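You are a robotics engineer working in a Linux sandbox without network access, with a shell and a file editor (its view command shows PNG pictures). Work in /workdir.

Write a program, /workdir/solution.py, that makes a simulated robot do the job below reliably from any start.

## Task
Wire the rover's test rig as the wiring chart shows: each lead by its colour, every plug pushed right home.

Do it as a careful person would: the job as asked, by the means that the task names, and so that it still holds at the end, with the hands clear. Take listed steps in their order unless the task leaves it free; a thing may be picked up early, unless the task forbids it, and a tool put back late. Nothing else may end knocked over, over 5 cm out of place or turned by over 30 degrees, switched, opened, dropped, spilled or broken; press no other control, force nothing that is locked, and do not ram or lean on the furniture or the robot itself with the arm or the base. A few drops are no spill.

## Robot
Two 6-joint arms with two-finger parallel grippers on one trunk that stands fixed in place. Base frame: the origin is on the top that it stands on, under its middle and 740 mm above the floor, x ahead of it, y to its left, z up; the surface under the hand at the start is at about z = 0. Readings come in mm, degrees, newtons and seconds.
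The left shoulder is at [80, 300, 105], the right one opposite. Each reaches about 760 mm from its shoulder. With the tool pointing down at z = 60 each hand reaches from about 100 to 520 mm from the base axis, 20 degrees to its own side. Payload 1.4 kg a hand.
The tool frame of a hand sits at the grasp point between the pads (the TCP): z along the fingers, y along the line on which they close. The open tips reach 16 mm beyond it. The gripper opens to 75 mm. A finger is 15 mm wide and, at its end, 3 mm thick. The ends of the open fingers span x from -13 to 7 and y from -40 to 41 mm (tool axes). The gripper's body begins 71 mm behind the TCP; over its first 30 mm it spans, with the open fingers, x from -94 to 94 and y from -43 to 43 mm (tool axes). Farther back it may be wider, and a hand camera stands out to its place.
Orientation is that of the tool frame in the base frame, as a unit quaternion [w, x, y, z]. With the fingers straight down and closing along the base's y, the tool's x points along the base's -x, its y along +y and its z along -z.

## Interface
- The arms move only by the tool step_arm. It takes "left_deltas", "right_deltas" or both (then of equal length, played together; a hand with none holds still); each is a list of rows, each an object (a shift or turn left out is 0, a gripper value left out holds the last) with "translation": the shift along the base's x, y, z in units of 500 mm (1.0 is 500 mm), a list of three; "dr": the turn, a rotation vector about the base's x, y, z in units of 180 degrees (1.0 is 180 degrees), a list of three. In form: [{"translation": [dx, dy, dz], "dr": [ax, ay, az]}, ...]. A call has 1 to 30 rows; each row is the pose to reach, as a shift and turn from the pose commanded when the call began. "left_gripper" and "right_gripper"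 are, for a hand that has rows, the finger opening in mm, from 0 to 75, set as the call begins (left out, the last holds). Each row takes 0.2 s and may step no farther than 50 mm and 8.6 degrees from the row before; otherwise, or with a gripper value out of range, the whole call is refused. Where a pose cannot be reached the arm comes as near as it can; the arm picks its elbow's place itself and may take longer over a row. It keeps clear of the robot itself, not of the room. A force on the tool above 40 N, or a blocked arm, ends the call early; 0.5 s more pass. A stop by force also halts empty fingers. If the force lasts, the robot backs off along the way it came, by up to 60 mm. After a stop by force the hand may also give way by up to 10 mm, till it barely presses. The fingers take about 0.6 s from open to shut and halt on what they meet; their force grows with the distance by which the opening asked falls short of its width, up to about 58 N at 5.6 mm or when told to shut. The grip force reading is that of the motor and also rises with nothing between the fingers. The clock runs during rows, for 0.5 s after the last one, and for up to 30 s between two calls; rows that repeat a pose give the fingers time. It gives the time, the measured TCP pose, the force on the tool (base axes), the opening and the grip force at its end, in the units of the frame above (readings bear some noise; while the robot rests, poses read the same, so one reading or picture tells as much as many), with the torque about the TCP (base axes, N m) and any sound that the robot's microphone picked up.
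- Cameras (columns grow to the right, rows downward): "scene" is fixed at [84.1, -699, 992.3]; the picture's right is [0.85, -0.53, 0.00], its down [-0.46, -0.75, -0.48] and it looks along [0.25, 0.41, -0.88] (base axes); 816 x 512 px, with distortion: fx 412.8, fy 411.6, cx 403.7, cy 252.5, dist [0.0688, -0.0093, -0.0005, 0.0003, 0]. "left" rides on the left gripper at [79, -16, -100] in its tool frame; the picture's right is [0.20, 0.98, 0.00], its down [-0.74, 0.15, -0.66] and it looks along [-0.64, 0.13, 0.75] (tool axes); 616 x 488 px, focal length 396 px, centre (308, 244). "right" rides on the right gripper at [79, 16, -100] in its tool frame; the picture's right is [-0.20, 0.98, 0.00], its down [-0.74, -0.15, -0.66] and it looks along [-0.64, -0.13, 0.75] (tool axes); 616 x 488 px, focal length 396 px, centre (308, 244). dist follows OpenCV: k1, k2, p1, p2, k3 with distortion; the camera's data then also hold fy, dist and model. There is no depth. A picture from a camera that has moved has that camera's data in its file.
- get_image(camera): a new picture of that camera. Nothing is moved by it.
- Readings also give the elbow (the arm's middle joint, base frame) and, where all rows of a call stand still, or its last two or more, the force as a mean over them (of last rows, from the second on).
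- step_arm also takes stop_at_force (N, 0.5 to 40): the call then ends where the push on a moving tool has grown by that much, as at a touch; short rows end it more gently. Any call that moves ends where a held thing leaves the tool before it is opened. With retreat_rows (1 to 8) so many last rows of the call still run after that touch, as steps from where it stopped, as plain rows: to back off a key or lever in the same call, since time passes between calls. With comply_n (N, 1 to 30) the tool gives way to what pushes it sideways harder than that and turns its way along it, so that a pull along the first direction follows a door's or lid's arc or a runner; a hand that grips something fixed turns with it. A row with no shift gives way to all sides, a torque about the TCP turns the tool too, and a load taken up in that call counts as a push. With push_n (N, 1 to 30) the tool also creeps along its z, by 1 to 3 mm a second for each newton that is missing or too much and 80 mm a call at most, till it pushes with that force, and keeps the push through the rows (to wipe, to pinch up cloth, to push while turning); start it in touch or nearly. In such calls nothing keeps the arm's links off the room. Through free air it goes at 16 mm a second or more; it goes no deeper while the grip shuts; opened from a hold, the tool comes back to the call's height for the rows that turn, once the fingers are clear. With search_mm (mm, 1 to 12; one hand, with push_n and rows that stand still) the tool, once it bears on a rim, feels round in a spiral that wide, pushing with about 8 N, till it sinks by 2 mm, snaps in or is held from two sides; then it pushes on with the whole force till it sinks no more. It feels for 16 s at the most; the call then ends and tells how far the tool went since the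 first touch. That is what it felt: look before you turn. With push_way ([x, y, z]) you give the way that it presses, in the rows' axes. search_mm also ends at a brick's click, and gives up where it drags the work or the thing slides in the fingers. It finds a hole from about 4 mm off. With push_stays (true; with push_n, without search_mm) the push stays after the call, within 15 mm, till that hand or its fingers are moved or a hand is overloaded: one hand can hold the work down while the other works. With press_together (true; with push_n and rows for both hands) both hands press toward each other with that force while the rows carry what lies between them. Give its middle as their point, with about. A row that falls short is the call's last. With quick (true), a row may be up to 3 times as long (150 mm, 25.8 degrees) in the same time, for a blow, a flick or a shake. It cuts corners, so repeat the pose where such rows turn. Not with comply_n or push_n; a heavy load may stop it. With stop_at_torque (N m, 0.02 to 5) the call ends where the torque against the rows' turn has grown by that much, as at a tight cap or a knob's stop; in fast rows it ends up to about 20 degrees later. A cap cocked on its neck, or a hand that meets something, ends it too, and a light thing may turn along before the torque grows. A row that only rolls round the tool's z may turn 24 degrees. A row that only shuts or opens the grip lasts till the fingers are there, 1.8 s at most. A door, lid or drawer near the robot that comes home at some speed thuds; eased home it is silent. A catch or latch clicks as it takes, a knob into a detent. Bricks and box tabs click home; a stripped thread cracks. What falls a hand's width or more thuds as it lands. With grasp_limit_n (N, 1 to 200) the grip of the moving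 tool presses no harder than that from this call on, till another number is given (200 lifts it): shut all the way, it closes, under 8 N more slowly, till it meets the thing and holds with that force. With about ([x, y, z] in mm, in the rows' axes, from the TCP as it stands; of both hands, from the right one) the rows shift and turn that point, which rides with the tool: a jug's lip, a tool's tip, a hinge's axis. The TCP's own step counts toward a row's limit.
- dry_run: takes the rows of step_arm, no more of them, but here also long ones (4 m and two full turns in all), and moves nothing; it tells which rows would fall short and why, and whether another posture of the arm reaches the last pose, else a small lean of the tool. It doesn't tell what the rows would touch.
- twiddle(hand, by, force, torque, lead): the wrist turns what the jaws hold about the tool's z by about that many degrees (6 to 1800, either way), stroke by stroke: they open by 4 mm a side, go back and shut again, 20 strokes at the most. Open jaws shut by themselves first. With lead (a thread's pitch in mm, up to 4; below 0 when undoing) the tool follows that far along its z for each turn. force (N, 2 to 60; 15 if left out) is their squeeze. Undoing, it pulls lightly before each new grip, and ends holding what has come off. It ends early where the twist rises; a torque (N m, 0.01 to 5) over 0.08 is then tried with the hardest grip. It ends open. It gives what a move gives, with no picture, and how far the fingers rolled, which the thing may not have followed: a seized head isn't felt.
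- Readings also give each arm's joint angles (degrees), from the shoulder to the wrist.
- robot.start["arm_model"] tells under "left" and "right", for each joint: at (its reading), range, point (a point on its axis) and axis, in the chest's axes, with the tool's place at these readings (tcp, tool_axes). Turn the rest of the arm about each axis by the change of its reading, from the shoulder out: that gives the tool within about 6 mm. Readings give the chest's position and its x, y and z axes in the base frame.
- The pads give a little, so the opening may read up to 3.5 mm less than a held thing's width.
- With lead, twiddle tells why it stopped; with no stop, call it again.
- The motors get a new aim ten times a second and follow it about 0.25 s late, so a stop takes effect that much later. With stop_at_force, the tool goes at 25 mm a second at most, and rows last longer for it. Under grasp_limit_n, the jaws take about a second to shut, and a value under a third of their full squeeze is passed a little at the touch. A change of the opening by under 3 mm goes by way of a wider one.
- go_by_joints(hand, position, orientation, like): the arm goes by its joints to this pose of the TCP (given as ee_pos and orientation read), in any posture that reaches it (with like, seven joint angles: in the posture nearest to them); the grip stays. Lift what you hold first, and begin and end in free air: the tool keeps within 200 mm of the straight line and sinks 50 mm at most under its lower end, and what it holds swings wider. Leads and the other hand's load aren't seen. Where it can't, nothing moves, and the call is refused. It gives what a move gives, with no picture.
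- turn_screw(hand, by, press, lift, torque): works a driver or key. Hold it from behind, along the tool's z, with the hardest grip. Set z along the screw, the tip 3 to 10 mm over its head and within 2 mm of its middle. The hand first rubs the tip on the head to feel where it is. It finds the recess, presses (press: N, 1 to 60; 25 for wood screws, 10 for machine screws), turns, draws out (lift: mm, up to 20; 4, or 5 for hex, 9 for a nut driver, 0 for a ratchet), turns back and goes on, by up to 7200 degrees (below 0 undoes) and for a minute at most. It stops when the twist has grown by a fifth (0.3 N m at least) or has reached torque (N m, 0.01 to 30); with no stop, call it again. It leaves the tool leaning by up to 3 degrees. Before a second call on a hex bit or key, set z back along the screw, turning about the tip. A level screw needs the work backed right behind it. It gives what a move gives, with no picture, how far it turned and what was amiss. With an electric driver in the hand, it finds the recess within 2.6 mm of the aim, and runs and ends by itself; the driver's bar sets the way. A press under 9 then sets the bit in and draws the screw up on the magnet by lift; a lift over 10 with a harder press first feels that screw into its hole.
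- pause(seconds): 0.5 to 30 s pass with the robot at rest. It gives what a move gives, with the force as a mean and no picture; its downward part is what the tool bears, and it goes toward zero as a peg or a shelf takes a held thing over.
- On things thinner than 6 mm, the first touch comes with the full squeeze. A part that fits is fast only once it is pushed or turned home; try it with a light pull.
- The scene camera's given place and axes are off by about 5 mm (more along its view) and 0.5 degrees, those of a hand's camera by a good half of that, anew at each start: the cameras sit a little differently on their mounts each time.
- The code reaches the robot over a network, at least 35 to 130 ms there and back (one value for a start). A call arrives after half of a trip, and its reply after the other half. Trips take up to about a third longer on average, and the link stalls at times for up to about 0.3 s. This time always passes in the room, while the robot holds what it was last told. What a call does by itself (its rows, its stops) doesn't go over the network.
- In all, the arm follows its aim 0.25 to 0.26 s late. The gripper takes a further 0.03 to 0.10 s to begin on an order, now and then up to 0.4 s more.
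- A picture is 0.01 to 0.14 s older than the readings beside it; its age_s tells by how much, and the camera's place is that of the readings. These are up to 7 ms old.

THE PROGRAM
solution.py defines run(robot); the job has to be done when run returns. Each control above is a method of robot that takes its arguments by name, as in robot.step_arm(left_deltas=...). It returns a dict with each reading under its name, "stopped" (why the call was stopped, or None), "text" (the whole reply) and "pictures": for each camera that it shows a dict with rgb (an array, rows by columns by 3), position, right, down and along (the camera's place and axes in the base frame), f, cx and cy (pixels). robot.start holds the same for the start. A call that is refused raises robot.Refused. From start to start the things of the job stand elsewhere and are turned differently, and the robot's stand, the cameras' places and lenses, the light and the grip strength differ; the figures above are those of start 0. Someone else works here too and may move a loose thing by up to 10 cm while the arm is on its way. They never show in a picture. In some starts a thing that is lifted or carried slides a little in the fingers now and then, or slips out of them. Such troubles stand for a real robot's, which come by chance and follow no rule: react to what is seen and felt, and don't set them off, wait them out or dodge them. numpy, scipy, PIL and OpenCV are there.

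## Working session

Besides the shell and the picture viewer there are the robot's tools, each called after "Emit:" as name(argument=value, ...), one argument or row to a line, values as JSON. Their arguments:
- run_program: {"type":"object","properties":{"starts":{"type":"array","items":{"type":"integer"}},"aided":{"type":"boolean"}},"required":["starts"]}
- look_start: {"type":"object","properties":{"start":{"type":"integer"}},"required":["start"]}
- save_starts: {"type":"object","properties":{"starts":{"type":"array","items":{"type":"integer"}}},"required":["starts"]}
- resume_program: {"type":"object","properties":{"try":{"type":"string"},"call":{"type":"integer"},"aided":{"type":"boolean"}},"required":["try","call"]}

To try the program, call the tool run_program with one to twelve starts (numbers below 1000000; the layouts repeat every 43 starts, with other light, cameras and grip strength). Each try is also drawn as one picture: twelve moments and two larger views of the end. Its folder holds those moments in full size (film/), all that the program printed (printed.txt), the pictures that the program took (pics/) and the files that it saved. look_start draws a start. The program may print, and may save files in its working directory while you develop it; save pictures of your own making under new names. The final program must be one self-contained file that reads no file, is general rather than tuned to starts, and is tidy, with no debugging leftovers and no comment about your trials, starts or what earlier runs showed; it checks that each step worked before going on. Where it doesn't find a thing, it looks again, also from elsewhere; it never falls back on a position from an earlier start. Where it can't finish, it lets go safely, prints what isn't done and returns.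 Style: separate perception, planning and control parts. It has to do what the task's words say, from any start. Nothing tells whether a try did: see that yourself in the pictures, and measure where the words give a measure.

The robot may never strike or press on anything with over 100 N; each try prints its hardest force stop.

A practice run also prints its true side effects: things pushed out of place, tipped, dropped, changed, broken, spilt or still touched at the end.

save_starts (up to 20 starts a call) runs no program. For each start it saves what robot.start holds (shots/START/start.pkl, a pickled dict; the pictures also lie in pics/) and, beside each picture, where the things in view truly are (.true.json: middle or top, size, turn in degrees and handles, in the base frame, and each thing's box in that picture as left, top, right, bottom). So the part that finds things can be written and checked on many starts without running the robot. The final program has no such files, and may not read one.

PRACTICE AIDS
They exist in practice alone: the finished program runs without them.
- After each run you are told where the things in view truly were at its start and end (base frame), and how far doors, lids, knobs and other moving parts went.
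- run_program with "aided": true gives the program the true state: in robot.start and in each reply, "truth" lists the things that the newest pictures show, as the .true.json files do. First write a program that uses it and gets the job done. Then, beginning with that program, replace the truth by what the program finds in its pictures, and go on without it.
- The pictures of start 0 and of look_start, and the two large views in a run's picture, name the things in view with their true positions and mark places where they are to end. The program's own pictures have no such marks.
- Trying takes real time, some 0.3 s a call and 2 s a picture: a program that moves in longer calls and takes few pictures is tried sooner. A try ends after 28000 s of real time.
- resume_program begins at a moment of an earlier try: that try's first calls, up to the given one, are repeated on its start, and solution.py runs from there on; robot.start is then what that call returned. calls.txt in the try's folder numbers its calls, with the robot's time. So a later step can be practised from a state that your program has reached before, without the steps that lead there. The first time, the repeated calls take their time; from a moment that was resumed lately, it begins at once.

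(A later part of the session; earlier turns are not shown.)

```bash
cd /workdir && cat src/70_scout.py src/74_insert.py
```

```text
# ======================================================================================
# Control: looking about
# ======================================================================================

class Scout:
    """Moves the hand cameras about, and keeps the room and the calibration up to date with what they see."""

    def __init__(self, arms, room, planner):
        self.arms, self.room, self.planner = arms, room, planner
        self.calibration = room.calibration
        self.marks = RigMarks()
        self.worker = None

    def travel(self, arm, pose, opening=None):
        """Take an empty hand to a pose, with the other arm out of its way."""
        for other in self.arms.values():
            if other is not arm:
                self.park(other)
        arm.follow(self.planner.route(arm.side, arm.joints, arm.joints_for(pose)), opening=opening)

    def visit(self, arm, pose):
        """Take a wide open hand to a pose for a picture; tell whether it got there."""
        try:
            self.travel(arm, pose, 75)
        except Setback:
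            return False
        return True

    def park(self, arm):
        goal = self.planner.aloft(np.zeros(6))
        if np.abs(arm.joints - goal).max() > 4:
            arm.follow(self.planner.route(arm.side, arm.joints, goal))

    def look(self, arm):
        view = arm.look()
        self.register(view)
        return view

    def register(self, view):
        """Correct a view's pose by the rig's marks in it, also if the rig has been moved; tell whether it worked."""
        expected = (view.sample(view.clear, self.room.rig.at(MARKS[None])) > 0.9).sum()
        for reach, *search in ((8, 3), (35, 5), (130, 6), (8, 1), (150, 7, (-40, -20, 20, 40))):
            if expected >= (3 if reach < 20 else 10) and self._take_marks(view, reach, *search):
                return reach < 20 or self._take_marks(view, 8, 3)
        return False

    def _take_marks(self, view, reach, least, turns=(0,)):
        """Calibrate on at least so many marks, sought within reach of the rig as it stands or is turned."""
        guesses = [self.room.rig @ Pose.placing(RIG_MIDDLE, RIG_MIDDLE, rot_z(turn)) for turn in turns]
        marks, pixels = max((self.marks.find(view, rig, reach) for rig in guesses), key=lambda found: len(found[0]))
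        taken = len(marks) >= least and (self.calibration.update(view, marks, pixels) or (
            len(marks) >= 6 and self.calibration.update(view, marks, pixels, rig_moved=True)))
        view.tool = self.calibration.tool(view.side, view.joints)
        return taken

    def measure_cameras(self):
        """Find each camera's place on its hand, from a picture that shows the fingertips against the table."""
        for arm in self.arms.values():
            arm.open(75)
            mount = measure_mount(arm.look())
            for turn, reach in ((0, 170), (-35, 170), (35, 170), (60, 200), (20, 260)):
                if mount is not None:
                    break
                facing = MIRROR[arm.side] * turn
                self.visit(arm, Pose(FOOT[arm.side] + level(facing) * reach + UP * 135, hand_axes(facing, 0)))
                mount = measure_mount(arm.look())
            arm.mount = mount or arm.mount

    def find_rig(self):
        """Look over the table between the arms till the sockets show."""
        for (turn, reach, tilt), side in product(((25, 215, 8), (5, 260, 10), (50, 250, 10), (25, 150, 0),
                                                  (30, 320, 15), (-20, 230, 8)), reversed(SIDES)):
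            arm, facing = self.arms[side], MIRROR[side] * turn
            self.calibration.start_over(Pose(FOOT[side] + level(facing) * (reach + 15), rot_z(-90)))
            self.visit(arm, Pose(FOOT[side] + level(facing) * reach + UP * (140 + tilt), hand_axes(facing, tilt)))
            if self._lock_on(arm.look(), 6) and self._make_sure_of_rig():
                return
        raise GiveUp("the rig was not found")

    def _lock_on(self, view, least):
        """Place the rig by at least so many of its sockets, and make the nearer arm the worker."""
        if not all(self._take_marks(view, *search) for search in ((150, 6), (35, 6), (8, least))):
            return False
        self.worker = min(self.arms.values(), key=lambda arm: norm(FOOT[arm.side] - self.room.rig.p))
        return True

    def _make_sure_of_rig(self):
        """Up to seven sockets can pass for their neighbours, so more than that must show in one picture."""
        arm, rig = self.worker, self.room.rig
        for u, distance in ((0, 220), (-66, 240), (66, 240), (0, 290)):
            self.calibration.start_over(rig)
            pose = self.planner.viewpoint(arm.side, arm.mount, rig.at(vec(u, 20, TOP + 5)), distance,
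                                          heading(rig.R[:, 1]))
            if pose is not None and self.visit(arm, pose):
                view = arm.look()
                if self._lock_on(view, 8):
                    self.marks.learn(view, self.room.rig)
                    return True
        return False

    def rig_views(self, stations, tilt=0):
        """The worker's registered pictures of the rig; a station is a spot on it, a distance and a turn."""
        worker = self.worker
        for u, v, distance, turn in stations:
            rig = self.room.rig
            pose = self.planner.viewpoint(worker.side, worker.mount, rig.at(vec(u, v, TOP + 5)), distance,
                                          heading(rig.R[:, 1]) + turn, tilt)
            if pose is not None and self.visit(worker, pose):
                view = worker.look()
                if self.register(view):
                    yield view

    def calibrate(self):
        for view in self.rig_views(((-75, 45, 175, 25), (75, 45, 175, -25), (0, 30, 170, -50), (0, 30, 170, 50))):
            self.marks.learn(view, self.room.rig)

    def find_rig_again(self):
        stations = ((0, 20, 250, 0), (0, -50, 290, 0), (-70, -10, 300, 25), (70, -10, 300, -25), (0, -100, 340, 0))
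        if not any(next(self.rig_views(stations, tilt), None) for tilt in (10, 30, -5)):
            raise GiveUp("the rig was lost from sight")

    def rig_stands(self, arm):
        """Whether the rig is seen to stand where it did."""
        before = self.room.rig
        return self.register(arm.look()) and norm(self.room.rig.p - before.p) < 8

    def seated_gaps(self):
        """How far each seated plug stands proud of its socket; None for one that is not made out."""
        evidence = {socket: [] for socket in self.room.seated}
        for view in self.rig_views(((-70, 30, 200, 15), (-30, 50, 200, -25), (0, 20, 200, 0), (30, 50, 200, 25),
                                    (70, 30, 200, -15)), 20):
            for socket, colour in self.room.seated.items():
                evidence[socket].append(gap_evidence(view, colour, self.room.rig.at(SOCKETS[socket])))
        return {socket: standing_gap(seen) for socket, seen in evidence.items()}

    def gap_seen(self, arm, socket):
        """How far a plug stands proud, as the camera sees it from where it is; None if it is not made out."""
        view = arm.look()
        if not self.register(view):
            return None
        return standing_gap([gap_evidence(view, self.room.seated[socket], self.room.rig.at(SOCKETS[socket]))])

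    def calibrate_helper(self):
        helper = next(arm for arm in self.arms.values() if arm is not self.worker)
        for u, distance in ((50, 220), (20, 290)):
            spot = self.room.rig.at(vec(u * MIRROR[helper.side], 35, TOP + 5))
            pose = self.planner.viewpoint(helper.side, helper.mount, spot, distance)
            if pose is not None and self.visit(helper, pose):
                self.look(helper)

    def read_chart(self):
        """Look at the chart from one place after another till the colour of each of its dots has been seen twice."""
        arm, votes = self.worker, np.zeros((len(CHART_DOTS), len(COLOURS)))
        for distance, turn in product((380, 440, 320), (0, -15, 15, -30, 30)):
            chart = self.room.chart or self.room.likely_chart
            pose = self.planner.viewpoint(arm.side, arm.mount, chart.at(vec(0, -45, 150)), distance,
                                          heading(chart.R[:, 1]) + turn, 50)
            if pose is None or not self.visit(arm, pose):
                continue
            view = self.look(arm)
            chart = find_chart(view, self.room.likely_chart)
            seen = dot_votes(view, chart)
            if seen is not None:
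                self.room.chart, votes = chart, votes + seen
            if wiring_of(votes, 2):
                break
        wiring = wiring_of(votes, 1)
        if wiring is None:
            raise GiveUp("the chart could not be read")
        return wiring

    def sight_plugs(self, view, colour):
        """Note the loose plugs of a colour that a picture shows, and forget those that it should show and does not."""
        tethered = self.room.anchor(colour) is not None
        found = [plug for plug in find_plugs(view, colour, self.room.is_open, tethered)
                 if self.room.in_sight(view.camera.p, plug.middle) and self.room.trouble(plug) < 3]
        kept = [plug for plug in self.room.plugs[colour]
                if all(norm(plug.middle - new.middle) > 45 for new in found)
                and not (shows(view, plug) and norm(plug.middle - view.camera.p) < 300)]
        self.room.plugs[colour] = sorted(found + kept, key=lambda plug: -plug.score)[:1 if tethered else 2]
        return found

    def search(self, colours, spots, distance=290):
        """Look at one spot after another till each colour is found; a lead is followed from one end to the other."""
        seen = np.full((1, 3), np.inf)
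        while True:
            known = [self.room.plugs[colour] for colour in colours]
            far_ends = [ends[0].point(GRIP_SPOT + LEAD_LENGTH) for ends in known
                        if len(ends) == 1 and self.room.anchor(ends[0].colour) is None]
            spot = next((spot for spot in far_ends + ([] if all(known) else spots) if spot[0] > 20
                         and self.room.is_open(spot) and np.linalg.norm((seen - spot)[:, :2], axis=1).min() > 25), None)
            if spot is None:
                return
            seen = np.vstack([seen, spot])
            view = self.view_of(spot, distance)
            if view is not None:
                seen = np.vstack([seen, self._covered(view)])
                for colour in colours:
                    self.sight_plugs(view, colour)

    def view_of(self, spot, distance):
        """A picture of a spot by the handier arm; None if neither gets one."""
        for arm in sorted(self.arms.values(), key=lambda a: norm(FOOT[a.side] - spot) - 120 * (a is self.worker)):
            pose = self.planner.viewpoint(arm.side, arm.mount, spot, distance)
            if pose is not None and self.visit(arm, pose):
                return self.look(arm)
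        return None

    @staticmethod
    def _covered(view):
        """Spots on the table that a picture shows well, with room round them."""
        spots = grid(np.arange(0, ROOM_BACK, 30), np.arange(-900, 901, 30), BODY_RADIUS).reshape(-1, 3)
        around = spots[:, None] + np.array([level(yaw) * 62 for yaw in range(0, 360, 45)])
        near = np.linalg.norm(spots - view.camera.p, axis=1) < 410
        return spots[near & (view.sample(view.clear, around).min(axis=1) > 0.5)]

    def tether_spots(self, socket, likely):
        """Spots where the free end of a seated lead may lie, the likeliest first."""
        anchor = self.room.rig.at(SOCKETS[socket] * vec(1, 1, 0))
        spots = [anchor + level(yaw) * TETHER + UP * 15 for yaw in range(0, 360, 15)]
        return sorted(spots, key=lambda spot: norm(spot - likely))

    def table_spots(self):
        """Spots all over the table, those beside the rig first."""
        middle = self.room.rig.p[1]
        rounds = (((330, 460), (400,)), ((330, 460), (540, 260)), ((230, 560), (400, 260, 540)),
                  ((330, 460, 560, 230), (130, 660)), ((0, 120), (150, 260, 400, 540)))
        return [vec(x, middle + wing * aside, BODY_RADIUS)
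                for asides, xs in rounds for wing in (-1, 1) for aside in asides for x in xs]


class Insertion:
    """Puts the held plug into a socket.

    The joints stop a little at random, but the readings tell where. So the tip is set over the hole by
    repeated run-ups of two joints and let down by the shoulder alone. It first lands beside the hole, which
    tells how far the plug is from the camera. Each miss is measured in a picture.
    """

    TURRET, SHOULDER, WRIST = 0, 1, 3
    HOVERS, LANDINGS = 4, 6

    def __init__(self, handler, arm, colour, socket, held=None):
        self.handler, self.scout, self.planner = handler, handler.scout, handler.planner
        self.arm, self.colour, self.socket = arm, colour, socket
        self.pivot, self.doubt = held.middle if held else vec(6, 0, 10.5), 3
        self.views, self.held = [], held
        self.lags, self.rest = [arm.LAG], None

    @property
    def hole(self):
        return self.scout.room.rig.at(SOCKETS[self.socket])

    @property
    def ball(self):
        """The middle of the pin's round tip, in the tool frame."""
        return self.held.point(TIP_BALL)

    @property
    def lean(self):
        return norm(turn_of(uprighted(self.arm.pose.R, self.held) @ self.arm.pose.R.T))

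    def look(self):
        """Fit the held plug to a new picture, and to the last ones unless it has slid; tell if the rig was seen."""
        view = self.arm.look()
        registered = self.scout.register(view)
        alone = self._fit([view])
        pooled = self._fit(self.views + [view]) if self.views else alone
        if edge_match(view, pooled) > 0.9 * edge_match(view, alone) or alone.score < 0.5:
            self.held = pooled
        else:
            self.held, self.views = alone, []
        self.views = self.views[-2:] + [view]
        return registered

    def _fit(self, views):
        """The held plug in some pictures. If it is poorly made out, it is likelier to sit as it did before."""
        free = fit_held(views, self.colour, self.pivot, self.doubt)
        if free.score > 0.65 or self.held is None or self.held.score < 0.45:
            return free
        as_before = fit_held(views, self.colour, self.held.middle, self.doubt, [slant_of(self.held)], 3)
        as_before.score += 0.1
        return max(free, as_before, key=lambda held: held.score)

    def plug_sits_well(self):
        """Whether the plug was made out, at a slant and a depth in the fingers that will do."""
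        return (self.held.score > 0.4 and WORK_SLANTS[0] < slant_of(self.held) < WORK_SLANTS[1]
                and 5 < grip_spot(self.held) < 26)

    def run(self):
        for _ in range(self.HOVERS):
            self._hover(self._approach())
            if self._find_hole() and self._push():
                return
            if not self.handler.pull_out(self.arm, self.held):
                return
            self.doubt = 2
        raise Setback(f"the {self.colour} plug would not go into socket {SOCKET_NAMES[self.socket]}")

    def sweep(self, way):
        """Draw the pin's tip over the rig past the socket, to shove aside a lead that lies there."""
        axes, arm, tip = self._approach(), self.arm, self.held.tip
        over = Pose.placing(tip, self.hole - way * 9 + np.cross(UP, way) * 5 + UP * 9, axes)
        arm.line(over, tip, 8)
        arm.settle(over, tip, 1.5)
        self.rest = (arm.command + arm.joints) / 2
        if not self._lower(tip, self._read(tip)[2] - 14):
            arm.line(arm.pose.shifted(way * 32), tip, 3, load=arm.loading(tip, -UP * 2.5))
        arm.line(arm.pose.shifted(UP * 20), tip, 6)

    def _upright(self):
        if not self.plug_sits_well():
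            raise Setback(f"the {self.colour} plug sits badly in the fingers")
        axes = self.planner.upright(self.arm.side, self.arm.mount, self.held, self.socket)
        if axes is None:
            raise Setback(f"socket {SOCKET_NAMES[self.socket]} is out of reach")
        return axes

    def _approach(self):
        """Bring the plug over the rig, on the camera's side of the socket; give the axes that hold it upright."""
        height, chased = 22, False
        for _ in range(4):
            hole, axes = self.hole, self._upright()
            back = unit(axes[:, 0] * vec(1, 1, 0)) * (14 + height / 2)
            self.handler.tow(self.arm, self.colour, Pose.placing(self.held.tip, hole + UP * height + back, axes))
            registered = self.look()
            if registered and norm(self.hole - hole) < 10:
                return uprighted(axes, self.held)
            if registered and chased:
                raise Snag(f"the {self.colour} lead pulls the rig along")
            height, chased = 22 if registered else 75, registered
        raise Setback(f"socket {SOCKET_NAMES[self.socket]} could not be made out")

    def _hover(self, axes):
        """Hold the plug so that the shoulder alone will set it down upright beside the hole.

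        It comes in low and level, so that it shoves other leads aside and does not get them under it.
        """
        arm, tip = self.arm, self.held.tip
        q = arm.joints_for(Pose.placing(tip, self.hole + axes[:, 1] * 6, axes))
        q[self.SHOULDER] += 8 / jacobian(arm.side, q, tip)[2, self.SHOULDER]
        hover = arm.calibration.tool(arm.side, q)
        arm.line(hover.shifted(unit(axes[:, 0] * vec(1, 1, 0)) * 21), tip, 8)
        arm.line(hover, tip, 8)
        arm.settle(hover, tip, 2)
        self.rest = (arm.command + arm.joints) / 2

    def _find_hole(self):
        """Set the tip down till it sinks into the hole; give up if the plug comes to lean, or rests on a lead."""
        tip, pose = self.ball, self.arm.pose
        goal = self._read(tip) + self.hole + pose.R[:, 1] * 6 + UP * PIN_RADIUS - pose.at(tip)
        for landing in range(self.LANDINGS):
            aimed = self._aim(tip, goal, 0.3 if landing else 1.5)
            if self._lower(tip, goal[2] - (2.5 if landing else 9)):
                return landing > 0
            miss = self._measure_miss()
            if miss is None:
                return False
            if miss[2] > 1.3 and norm(miss[:2]) < 3:
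                return True
            if self.lean > 5.5:
                return False
            goal = self._landing(aimed, tip, self._read(tip)[2]) + miss
            self._rise(tip, goal[2] + 3.5)
        return False

    def _push(self):
        """Push the plug in; tell whether it is deep enough to stand by itself."""
        snaps = self.arm.link.count("snap")
        self.handler.push_home(self.arm, self.held)
        if self.arm.link.count("snap") > snaps:
            return True
        self.look()
        front = self.views[-1].tool.at(self.held.point(0)) - self.hole
        return self.held.score > 0.4 and front[2] < 6.5 and norm(front[:2]) < 2.5

    def _read(self, point):
        """Where the readings put a point of the tool."""
        return forward(self.arm.side, self.arm.joints).at(point)

    def _landing(self, q, tip, height):
        """Where, by the readings, the shoulder alone brings the tip down to a height."""
        spot, way = forward(self.arm.side, q).at(tip), jacobian(self.arm.side, q, tip)[:, self.SHOULDER]
        return spot + way * (height - spot[2]) / way[2]

    def _still(self):
        """A command that leaves the joints where they are, and does not follow those that a lead pulls on."""
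        steering = np.isin(range(6), (self.TURRET, self.SHOULDER, self.WRIST))
        return np.where(steering, (self.arm.command + self.arm.joints) / 2, self.rest)

    def _aim(self, tip, goal, within):
        """Run up with the turret and the wrist till the tip would land on the goal; give the joints' readings."""
        arm, steering = self.arm, [self.TURRET, self.SHOULDER, self.WRIST]
        for run_up in range(12):
            q = arm.joints
            slope = jacobian(arm.side, q, tip)[:, steering]
            turns = np.zeros(6)
            turns[steering] = np.linalg.solve(slope, goal - self._landing(q, tip, goal[2]))
            off = np.zeros(6)
            off[steering] = np.abs(turns[steering]) * np.linalg.norm(slope[:2], axis=0)
            moving = (off > within * (1 + run_up / 10)) | (run_up == 0)
            moving &= np.isin(range(6), (self.TURRET, self.WRIST))
            if not moving.any():
                break
            lag, still = np.nanmean(self.lags[-12:] + [arm.LAG], axis=0), self._still()
            back = np.minimum(turns, 0) - 0.5
            arm.play([np.where(moving, q + step, still)
                      for step in (back - lag, back - lag, back + lag, *[turns + lag] * 3)])
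            self.lags.append(np.where(moving, arm.command - arm.joints, np.nan))
        return arm.joints

    def _lower(self, tip, floor):
        """Let the tip down till it bears on something; tell whether it got below the floor instead."""
        arm, shoulder, command = self.arm, np.eye(6)[self.SHOULDER], self._still()
        command[self.SHOULDER] = arm.joints[self.SHOULDER] + arm.LAG[self.SHOULDER]
        free_lag = arm.LAG[self.SHOULDER] + 0.3
        while True:
            height = self._read(tip)[2]
            command = command + 0.45 * shoulder
            arm.play([command - 0.22 * shoulder, command])
            lag = (command - arm.joints)[self.SHOULDER]
            if self._read(tip)[2] < floor:
                return True
            if height - self._read(tip)[2] > 1.6:
                free_lag = lag
            elif lag > min(free_lag + 0.8, 2.6):
                return False

    def _measure_miss(self):
        """The way from the resting tip to the hole's mouth; None if it is not made out or not down on the rig."""
        if not self.look() or self.held.score < 0.4:
            return None
        view, mouth = self.views[-1], self.hole + UP * PIN_RADIUS
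        if view.tool.at(self.ball)[2] > mouth[2] + 8:
            return None
        on_top = view.on_level(view.project(self.ball, view.mount), mouth[2])
        if norm(mouth - on_top) < 3.5:
            return mouth - view.tool.at(self.ball)
        self.pivot, self.doubt = self.held.middle + view.tool.local(on_top) - self.ball, 0.4
        self.held = fit_held(self.views, self.colour, self.pivot, self.doubt, [slant_of(self.held)], 3)
        return mouth - on_top

    def _rise(self, tip, height):
        """Take the load off the tip and lift it by the shoulder."""
        arm, command = self.arm, self._still()
        rate = jacobian(arm.side, arm.joints, tip)[2, self.SHOULDER]
        command[self.SHOULDER] = arm.joints[self.SHOULDER] - arm.LAG[self.SHOULDER]
        for _ in range(5):
            short = height - self._read(tip)[2]
            if short < 1:
                return
            command[self.SHOULDER] += short / rate
            arm.play([command.copy()] * 2)
```

```bash
cd /workdir && cat src/52_planner.py src/60_arm.py
```

```text
# ======================================================================================
# Planning: poses and ways
# ======================================================================================
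# A plug is picked up at a slant well below zero, and swivelled in the grip till the camera
# sees its pin and a hand that is tilted a little holds it upright.

WORK_SLANTS, PICK_SLANTS = (-6, 42), (-70, -61)      # the latter: the least, and the best
STANDING_SLANT = 12               # at which a plug in a socket is gripped
HOVER = 32                        # from so far over a plug, the hand has a last look and goes straight down
STRAIGHTEST = 45                  # at a straighter elbow, the joints' friction reads as a great force
TETHER, TAUT = 200, 235           # how far from its socket a lead's free end lies, and how far it can be taken
SWIVEL_TETHER = 200               # how far from there it can be stood upright
HANG_HEIGHT, UPRIGHT_HANG_HEIGHT = 335, 255     # of a hand from which a lead just hangs clear of the table
PIVOT = vec(3, 0, 10.5)           # where a swivelled plug's axis passes between the pads
SWIVEL_RADIUS, FIRST_TILT, LAST_LEAN = 26, -11, 20


@dataclass
class Grasp:
    side: str
    tilt: float
    pin_away: bool
    for_work: bool = True
    cost: float = 0.

    def pose(self, plug):
        return Pose.placing(GRIP_POINT, plug.middle, hand_axes(plug.yaw + (0 if self.pin_away else 180), self.tilt))

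    def slant(self, plug):
        return self.tilt + (plug.dip - 90 if self.pin_away else 90 - plug.dip)


@dataclass
class Swivel:
    """The hand's way round a pin that bears on the foot of an upright face of the rig.

    The hand first goes ahead till the plug is nearly upright, and then tilts about the plug.
    """
    corner: np.ndarray
    yaw: float
    slant: float
    last_tilt: float

    def poses(self):
        first_lean = max(FIRST_TILT - self.slant, LAST_LEAN + 6)
        first_tilt = self.slant + first_lean
        stages = ([(lean, first_tilt) for lean in np.arange(first_lean, LAST_LEAN + 3, -8)]
                  + [(LAST_LEAN, tilt) for tilt in np.linspace(first_tilt, self.last_tilt, 7)])
        tip = self.corner - level(self.yaw) * PIN_RADIUS + UP * 5.5
        return [Pose.placing(PIVOT, tip - SWIVEL_RADIUS * plug_axis(self.yaw, 90 - lean), hand_axes(self.yaw, tilt))
                for lean, tilt in stages]


@dataclass
class Layout:
    """How a lead is laid out: the socket that is filled first, how the other end is to lie, and where it lands."""
    socket: int
    free_end: Plug
    landing: np.ndarray


class Planner:
    """Chooses poses and ways that the arms can take. A little chance makes a second try differ from the first."""

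    def __init__(self, room):
        self.room, self.calibration = room, room.calibration
        self.chance = np.random.default_rng(0)

    def joints(self, side, pose, gap=2., in_passing=False, opening=GRIP_OPENING):
        """The joint readings for a pose that the arm can take with this gap round it, else None."""
        q = self.calibration.joints(side, pose)
        if q is None or min((q - JOINT_MIN).min(), (JOINT_MAX - q).min()) < 3.5 or q[2] < STRAIGHTEST:
            return None
        if norm(skeleton(side, q)[0][3, :2] - FOOT[side][:2]) < 45:
            return None
        room, headroom = self.room.gaps(side, q, opening=opening)
        return q if room >= gap and (headroom >= 0 or not in_passing) else None

    def can(self, side, *poses, **room):
        return all(self.joints(side, pose, **room) is not None for pose in poses)

    def cheapest(self, options, allowed, dither=0.3):
        """The cheapest of some (cost, option) pairs that is allowed, or None."""
        ranked = sorted(options, key=lambda option: option[0] + dither * self.chance.random())
        return next((option for _, option in ranked if allowed(option)), None)

    @staticmethod
    def aloft(q):
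        """The joints of the arm drawn up and in, facing the way it does."""
        return vec(q[0], -2, 72, 80, 90, q[5])

    @staticmethod
    def hoisted(q):
        """The joints of the arm held so high that a lead hangs clear of everything."""
        return vec(q[0], -4, 52, 50, 90, 0)

    def route(self, side, start, goal, towed=None):
        """Joint waypoints up from the start, across, and down to the goal; low for a hand that tows a lead."""
        detours = [] if towed else [[]]
        for height in (60, 90, 120, 150) if towed else (70, 120, 170, 210):
            up, down = (self.raised(side, q, height) for q in (start, goal))
            detours += [[up, down], [up, (up + down) / 2 + vec(0, 12, -16, 4, 0, 0), down]]
        if not towed:
            detours += [[up, *map(self.aloft, ends), down] for ends in ([goal], [start], [start, goal])]
        best, least = None, np.inf
        for detour in detours:
            risk = self._risk(side, [start, *detour, goal], towed)
            if risk < 0.9 * least - 30:
                best, least = detour, risk
            if least < 30:
                break
        return [*best, goal]

    def _risk(self, side, way, towed):
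        """How much room a way lacks, summed over its length."""
        points = np.vstack([np.linspace(a, b, 3 + int(np.abs(b - a).max() / 3)) for a, b in zip(way, way[1:])])
        spots = np.array([forward(side, q).p for q in points])
        gap, headroom = np.array([self.room.gaps(side, q, towed is not None) for q in points]).T
        lack = 30 * np.maximum(-gap, 0) + 2 * np.maximum(8 - gap, 0) + np.maximum(-headroom, 0)
        anchor = self.room.anchor(towed)
        if anchor is not None:
            lack += np.maximum(np.linalg.norm(spots - self.room.rig.at(SOCKETS[anchor] + 10 * UP), axis=1) - TAUT, 0)
        steps = np.linalg.norm(np.diff(spots, axis=0), axis=1) + np.abs(np.diff(points, axis=0)).max(axis=1)
        return (lack[1:] + lack[:-1]) @ steps / 2

    def raised(self, side, q, height):
        """The joints of the tool raised to a height, or as near it as the arm allows, tilting it if need be."""
        pose = self.calibration.tool(side, q)
        tries = (self.joints(side, Pose(pose.p + UP * rise, pose.R @ rot_y(tilt)), gap)
                 for gap in (0, -20) for rise in np.arange(height - pose.p[2], 0, -25) for tilt in (0, -8, 8, -16, 16))
        return next((higher for higher in tries if higher is not None), q)

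    def hanging(self, side, landing, height=HANG_HEIGHT):
        """The joints at which a held lead hangs over a spot, or as near it as the arm reaches; else None."""
        spots = [landing + unit(FOOT[side] - landing) * nearer for nearer in (0, 35, 70, 105)]
        tries = (self.joints(side, Pose(spot + height * UP, hand_axes(heading(spot - FOOT[side]), tilt)), 10)
                 for spot in spots if self.room.is_open(spot) for tilt in (50, 62, 38, 75, 25))
        return next((q for q in tries if q is not None), None)

    def viewpoint(self, side, mount, spot, distance, facing=None, best_tilt=0):
        """A pose whose camera sees a spot beyond the fingertips, from about this far."""
        sight = mount.R @ unit(vec(0, -0.3, 1))
        ahead = heading(spot - FOOT[side]) if facing is None else facing
        options = [(abs(np.log(far)) * 5 + abs(tilt - best_tilt) / 14 + abs(turn) / (70 if facing is None else 25),
                    Pose.placing(mount.p + sight * distance * far, spot, hand_axes(ahead + turn, tilt)))
                   for far in (0.8, 1, 1.2, 1.5) for tilt in (-10, 0, 10, 20, 30, 42, 54)
                   for turn in (0, -25, 25, -50, 50, -80, 80, -120, 120, 180)]
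        return self.cheapest(options, lambda pose: (
            pose.p[2] > 50 and self.joints(side, pose, 12, True) is not None
            and self.room.in_sight(pose.at(mount.p), spot)))

    def grasp(self, side, plug, for_work, ways=(True, False), headroom=50):
        """The best way for an arm to pick a plug up, or None. For work, its pin must point away from the camera.

        A plug that has given trouble is taken with less room round the fingers.
        """
        best_tilt, gap = PICK_SLANTS[1] + 90 - 0.6 * plug.dip, 2 - 3 * min(self.room.trouble(plug), 2)
        options = []
        for pin_away, tilt in product((True,) if for_work else ways, (-18, -9, 0, 7, 14, 22, 28, 34)):
            grasp = Grasp(side, tilt, pin_away, for_work)
            grasp.cost = abs(tilt - (best_tilt if for_work else 5)) / (10 if for_work else 30)
            if not for_work or grasp.slant(plug) > PICK_SLANTS[0]:
                options.append((grasp.cost, grasp))

        def allowed(grasp):
            pose = grasp.pose(plug)
            return self.can(side, *[pose.shifted(UP * rise) for rise in (0, headroom)], gap=gap)
        return self.cheapest(options, allowed)

    def regrasp(self, grasp, plug):
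        """The same kind of grasp, for a plug that is now known better and so needs less room to spare."""
        return self.grasp(grasp.side, plug, grasp.for_work, (grasp.pin_away,), HOVER)

    def swivel(self, side, slant, layout, tethered):
        """Where a plug that is held at this slant is best swivelled: near where its lead lies, and near its socket."""
        rig = self.room.rig
        faces = [(vec(u, HUB_FRONT, PLATE_TOP + 3), 90) for u in range(-72, 73, 18)]
        for way in (-1, 1):
            faces += [(vec(way * u, PLATE_FRONT, 0), 90) for u in (120, 135, 150)]
            faces += [(vec(way * u, BOX_FRONT, PLATE_TOP + 3), 90) for u in (128, 140)]
            faces += [(vec(way * PLATE_HALF, v, 0), 90 + 90 * way) for v in (-20, 10, 35)]
        options = []
        for (corner, facing), turn, tilt in product(faces, (0, -15, 15, -28, 28), (35, 31, 39, 27)):
            least = PICK_SLANTS[1 if corner[2] else 0]      # over the plate, the fingers cannot begin any lower
            swivel = Swivel(rig.at(corner), heading(rig.R[:, 0]) + facing + turn, max(slant, least), tilt)
            span = norm((corner - SOCKETS[layout.socket])[:2])
            cost = (norm(swivel.corner - layout.free_end.middle) / 120 + max(0, span - 110) / 25
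                    + (turn / 16) ** 2 + abs(35 - tilt) / 8)
            options += [(cost, swivel)] if span < SWIVEL_TETHER or not tethered else []

        def allowed(swivel):
            poses = swivel.poses()
            return self.can(side, poses[-1], poses[0], poses[-7], poses[0].shifted(UP * 40),
                            poses[-1].shifted(UP * 25), opening=SOCKET_OPENING)
        return self.cheapest(options, allowed)

    def layout(self, side, colour, sockets):
        """The layout that leaves a lead's second plug easy to pick up, else any that can be made, else None."""
        def possible(layout):
            return self.hanging(side, layout.landing) is not None

        def handy(layout):
            return (possible(layout) and self._graspable(side, layout.free_end)
                    and self.swivel(side, PICK_SLANTS[0], layout, True) is not None)
        options = self._layouts(colour, sockets)
        return self.cheapest(options, handy, 0.6) or self.cheapest(options, possible, 2)

    def _layouts(self, colour, sockets):
        """The layouts with their costs. Beside the rig there is more room than before it.

        As the held plug is taken to the rig's front, the other one is drawn that way and turns.
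        A lead that hangs from a device ends up twisted and curls over the hub, so the hub is filled first.
        """
        rig, room = self.room.rig, self.room
        twisted = 8 if room.free_near(sockets) else 1.5
        seated = rig.at(SOCKETS[[socket for socket in room.seated if socket not in sockets]] * vec(1, 1, 0))
        options = []
        for socket, yaw in product(sockets, range(0, 360, 10)):
            anchor, drift = rig.at(SOCKETS[socket] * vec(1, 1, 0)), 12 * level(yaw) @ rig.R[:, 0]
            end = Plug(colour, anchor + level(yaw - drift) * TETHER + UP * BODY_RADIUS, level(yaw + 2 * drift))
            gap = room.distances(end.point([-40, 0, 50])).min()
            crossed = (line_distances(seated, anchor, end.middle) < 30).sum()
            from_feet = min(norm(end.middle - foot) for foot in FOOT.values())
            u, v, _ = rig.local(end.middle)
            cost = (max(0, 60 - gap) / 15 + max(0, 40 - room.crowding(colour, end.middle)) / 25 + crossed
                    + np.clip((PLATE_HALF + 70 - abs(u)) / 20, 0, 3.5) + abs(v - 10) / 100
                    + max(0, 240 - from_feet) / 25 + 2 * room.trouble(end, 70) + twisted * (socket not in HUB))
            options += [(cost, Layout(socket, end, anchor + level(yaw) * (TAUT + 40)))] if gap > 10 else []
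        return options

    def rearrangement(self, worker, end, socket):
        """For a seated lead whose free end the worker cannot take: how to pick that up, and the new layout."""
        grasps = [self.grasp(side, end, False, (pin_away,)) for side, pin_away in product(SIDES, (True, False))]
        options = []
        for (cost, layout), grasp, turn in product(self._layouts(end.colour, [socket]), filter(None, grasps),
                                                   (0, -25, 25, -50, 50)):
            laid = Plug(end.colour, layout.free_end.middle, level(layout.free_end.yaw + turn))
            cost += grasp.cost + norm(laid.middle - end.middle) / 60 + abs(turn) / 30 + (grasp.side != worker)
            if 30 < norm(laid.middle - end.middle) < 1.5 * TETHER:
                options.append((cost, (grasp, Layout(socket, laid, layout.landing))))
        return self.cheapest(options, lambda option: (
            self._can_lay(option[0], option[1].free_end) and self._graspable(worker, option[1].free_end)))

    def _can_lay(self, grasp, laid):
        pose = grasp.pose(laid)
        ends = laid.point([-PIN_LENGTH, 50])
        return (self.room.is_open(ends).all() and ends[:, 0].min() > TABLE_FRONT + 70
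                and self.room.distances(ends[:1])[0] > 25 and self.can(grasp.side, pose, pose.shifted(UP * 50)))

    def _graspable(self, side, plug):
        """Whether a plug can be taken for work, also if it comes to lie a little otherwise."""
        return all(self.grasp(side, Plug(plug.colour, plug.middle + plug.axis * shift, level(plug.yaw + turn)), True)
                   for shift, turn in ((-20, -18), (-20, 18), (25, -18), (25, 18)))

    def upright(self, side, mount, held, socket):
        """Tool axes that hold a plug upright over a socket, with room to spare and the rig's marks in sight."""
        rig = self.room.rig
        hole = rig.at(SOCKETS[socket])
        options = []
        for turn, lean in product(range(-75, 76, 15), (0, -3, 3)):
            axes = hand_axes(heading(rig.R[:, 1]) + turn, slant_of(held) + lean)
            camera = Pose.placing(held.tip, hole, axes) @ mount
            seen = camera.local(rig.at(MARKS))
            in_sight = (np.abs(seen[:, :2] / seen[:, 2:] + vec(0, 0.2)) < vec(0.68, 0.36)).all(axis=1).sum()
            twist = abs(wrap(heading(rig.R[:, 1]) + turn - heading(hole - FOOT[side])))
            cramp = max(0, 125 - norm((camera.p - FOOT[side])[:2]))
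            options.append((abs(turn) / 40 + twist / 60 + abs(lean) + max(0, 8 - in_sight) / 4 + cramp / 8, axes))
        for gap in (2, -3, -8):
            axes = self.cheapest(options, lambda axes: self.can(
                side, *[Pose.placing(held.tip, hole + UP * rise, axes) for rise in (-PIN_LENGTH, 5, 30)],
                gap=gap, opening=SOCKET_OPENING))
            if axes is not None:
                return axes
        return None

    def over_plug(self, socket, turn, rise):
        """The pose of a hand that is turned so on the rig, and is so far above its grip on a seated plug."""
        rig = self.room.rig
        return Pose.placing(GRIP_POINT, rig.at(SOCKETS[socket]) + UP * (GRIP_SPOT + rise),
                            hand_axes(heading(rig.R[:, 1]) + turn, STANDING_SLANT))

    def free_turns(self, side, socket, rises):
        """The turns at which there is room for the hand at these heights over a seated plug."""
        with self.room.without(socket):
            return [turn for turn in range(-60, 61, 10) if self.can(
                side, *[self.over_plug(socket, turn, rise) for rise in rises], gap=1, opening=SOCKET_OPENING)]

    def stroke(self, side, socket, angle):
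        """Tool axes from which a plug can be turned in its socket by the most of an angle, and that much; or None."""
        free, step = self.free_turns(side, socket, (0, HOVER)), 10 if angle > 0 else -10
        options = [(abs(angle - (last - first)) + abs(first + last) / 8,
                    (self.over_plug(socket, first, 0).R, last - first))
                   for first, last in product(free, free) if set(range(first, last, step)) <= set(free)]
        return self.cheapest(options, lambda option: option[1] / step > 2)

    def relay(self, worker, ends):
        """For a lead that the worker cannot take: which end to move, how, and where to lay it."""
        rig = self.room.rig
        options = []
        for side, end in product(SIDES, ends):
            grasp = self.grasp(side, end, False)
            if grasp is None:
                continue
            other = next((e for e in ends if e is not end), None)
            tail = other.middle if other else end.point(GRIP_SPOT + LEAD_LENGTH)
            wing = np.sign(rig.local(end.middle)[0])
            for u, v, yaw in product(range(230, 500, 45), range(-190, 260, 45), range(0, 360, 20)):
                laid = Plug(end.colour, rig.at(vec(wing * u, v, BODY_RADIUS)), level(yaw))
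                back = tail - laid.middle
                dragged = Plug(end.colour, laid.middle + unit(back) * min(norm(back), LEAD_LENGTH), unit(back))
                cost = (grasp.cost + norm(laid.middle - end.middle) / 150 + abs(wrap(yaw - heading(-back))) / 30
                        + max(0, LEAD_LENGTH - 20 - norm(back)) / 40 + (u - 230) / 300
                        + max(0, 20 - self.room.crowding(end.colour, end.middle)) / 8 + 2 * self.room.trouble(end))
                options.append((cost, (end, grasp, laid, dragged if norm(back) > LEAD_LENGTH + 40 else None)))

        def handy(plug):
            further = Plug(plug.colour, plug.middle + 25 * unit(plug.middle - FOOT[worker]) * vec(1, 1, 0), plug.axis)
            turned = [Plug(plug.colour, plug.middle, level(plug.yaw + turn)) for turn in (-20, 20)]
            return (self.room.crowding(plug.colour, plug.middle) > 35 and not self.room.trouble(plug) and all(
                self.can(worker, Grasp(worker, 28, True).pose(p).shifted(UP * 30)) for p in [further] + turned))

        def possible(option):
            return self._can_lay(*option[1:3])

        def helpful(option):
            return possible(option) and any(plug is not None and handy(plug) for plug in option[2:])

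        halfway = [(norm(option[2].middle - FOOT[worker]) / 100 + cost / 3, option) for cost, option in options]
        return self.cheapest(options, helpful) or self.cheapest(halfway, possible, 2)


# ======================================================================================
# Control: the arms
# ======================================================================================

class Setback(Exception):
    """A step that did not work out; the job looks again and tries anew."""


class Snag(Setback):
    """The held lead has caught on the hand, and would drag the rig along."""


class Surprise(Setback):
    """A plug lies otherwise than was thought, and nothing has been touched yet."""


class GiveUp(Exception):
    """Something without which the job cannot go on."""


class Link:
    """The robot, with its latest readings and the sounds heard so far."""

    def __init__(self, robot):
        self.robot = robot
        self.reply = robot.start
        self.sounds = []

    def call(self, control, **arguments):
        try:
            reply = getattr(self.robot, control)(**arguments)
        except self.robot.Refused as refusal:
            raise Setback(f"a call was refused: {refusal}") from refusal
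        self.sounds += [line for line in reply.get("text", "").splitlines() if "heard" in line]
        if control != "get_image":
            self.reply = reply
        return reply

    def count(self, sound):
        return sum(line.count(sound) for line in self.sounds)


class Arm:
    """Moves one arm through true poses, leading each joint by the lag that its friction causes."""

    LAG = vec(0.4, 0.9, 0.95, 1.0, 0.9, 0.75)
    ROW_SHIFT, ROW_TURN, ROWS = 40, 7.5, 30

    def __init__(self, link, side, calibration):
        self.link, self.side, self.calibration = link, side, calibration
        start = link.robot.start
        self.given_mount = tool_reading(start, side).inverse() @ camera_reading(start["pictures"][side])
        self.mount = self.given_mount
        self.command = self.joints
        self.yield_here()

    @property
    def joints(self):
        return inverse(self.side, tool_reading(self.link.reply, self.side))

    @property
    def pose(self):
        return self.calibration.tool(self.side, self.joints)

    @property
    def opening(self):
        return self.link.reply[self.side + "_gripper_width"]

    @property
    def squeeze(self):
        return self.link.reply[self.side + "_finger_force"]

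    def joints_for(self, pose):
        q = self.calibration.joints(self.side, pose)
        if q is None:
            raise Setback("a pose is out of reach")
        return q

    def look(self):
        picture = self.link.call("get_image", camera=self.side)["pictures"][self.side]
        joints = inverse(self.side, camera_reading(picture) @ self.given_mount.inverse())
        view = View(picture, self.side, joints, self.mount, self.opening)
        view.tool = self.calibration.tool(self.side, joints)
        return view

    def yield_here(self):
        """Make the pose that the arm is in the commanded one."""
        reply, here = self.link.reply, self.joints
        with suppress(Setback):
            self.link.call("go_by_joints", hand=self.side, position=list(reply[self.side + "_ee_pos"]),
                           orientation=list(reply[self.side + "_orientation"]))
            self.command = here

    def play(self, commands, opening=None, **options):
        """Send joint commands, a row for each at the least."""
        rows = []
        commands = [np.clip(command, JOINT_MIN + 1, JOINT_MAX - 1) for command in commands]
        for start, end in zip([self.command] + commands, commands):
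            rows += self._rows_between(start, end)
        for first in range(0, len(rows), self.ROWS):
            batch = rows[first:first + self.ROWS]
            arguments = {self.side + "_deltas": self._deltas(batch), **options}
            if opening is not None:
                arguments[self.side + "_gripper"] = opening
            reply = self.link.call("step_arm", **arguments)
            self.command = self.joints if reply["stopped"] else batch[-1]
            if reply["stopped"] or "out of reach" in reply["text"]:
                self.yield_here()
                raise Setback(f"the {self.side} arm was stopped: {reply['stopped'] or 'out of reach'}")

    def rest(self, rows=2, opening=None, **options):
        self.play([self.command] * rows, opening, **options)

    def follow(self, targets, load=0., **options):
        """Go through joint readings, with a `load` added to the commands."""
        q = self.joints
        lead = np.clip(self.command - q, -self.LAG, self.LAG)
        commands = []
        for target in targets:
            moved = np.abs(target - q) > 0.08
            lead = np.where(moved, self.LAG * np.sign(target - q), lead)
            q = np.where(moved, target, q)
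            commands.append(target + lead + load)
        self.play(commands + commands[-1:] * 2, **options)

    def line(self, goal, about=ORIGIN, step=25, **options):
        """Go straight, by `step` a row."""
        start = self.pose
        count = 1 + int(max(norm(goal.at(about) - start.at(about)) / step, norm(turn_of(goal.R @ start.R.T)) / 6))
        self.follow([self.joints_for(start.towards(goal, (i + 1) / count, about)) for i in range(count)], **options)

    def settle(self, goal, about=ORIGIN, within=1.2):
        """Take out what the last move fell short by."""
        target = self.joints_for(goal)
        for _ in range(3):
            if norm(self.pose.at(about) - goal.at(about)) < within:
                return
            miss = target - self.joints
            taut = (self.command - self.joints) * np.sign(miss) > 0.5 * self.LAG
            command = np.where(taut, self.command + miss, target + 0.8 * self.LAG * np.sign(miss))
            self.play([np.where(np.abs(miss) < 0.1, self.command, command)] * 2)

    def loading(self, point, force):
        """The command beyond the joints' readings that presses a point of the tool on with this force."""
        torque = np.degrees(jacobian(self.side, self.joints, point)).T @ force / 1000
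        return np.degrees(torque / STIFFNESS)

    def press(self, point, way, axes):
        """Push a point of the tool along a way, harder and harder, till the caller has had enough.

        After each step, this yields its force and how far the point went in it.
        """
        start, gone = self.pose.at(point), 0.
        for force in (3, 7, 11, 15, 19):
            goal = Pose.placing(point, start + way * (gone + 2.5), axes)
            self.follow([self.joints_for(goal)], load=self.loading(point, way * force))
            before, gone = gone, (self.pose.at(point) - start) @ way
            yield force, gone - before

    def relax(self):
        self.play([self.joints] * 2)

    def open(self, opening):
        self.rest(3, opening, grasp_limit_n=200)

    def grip_firmly(self):
        self.rest(4, 0, grasp_limit_n=200)

    def grip_gently(self):
        """Close slowly on something that stands fast, and only then grip it firmly."""
        self.rest(8, 0, grasp_limit_n=6)
        self.grip_firmly()

    def grip_lightly(self):
        """Ease a firm grip, so that a plug can swivel between the pads."""
        for _ in range(4):
            self.rest(3, grasp_limit_n=1)
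            if self.squeeze < 7.5:
                return
            self.grip_firmly()
        raise Setback("the grip would not ease")

    @property
    def holds_plug(self):
        return 9 < self.opening < 12.8

    def _rows_between(self, start, end):
        count = 1
        while True:
            joints = [start + (end - start) * i / count for i in range(count + 1)]
            poses = [forward(self.side, q) for q in joints]
            worst = max(max(norm(b.p - a.p) / self.ROW_SHIFT, norm(turn_of(b.R @ a.R.T)) / self.ROW_TURN)
                        for a, b in zip(poses, poses[1:]))
            if worst <= 1:
                return joints[1:]
            count = int(count * worst) + 1

    def _deltas(self, rows):
        start = forward(self.side, self.command)
        return [{"translation": list((pose.p - start.p) / 500), "dr": list(turn_of(pose.R @ start.R.T) / 180)}
                for pose in (forward(self.side, q) for q in rows)]
```

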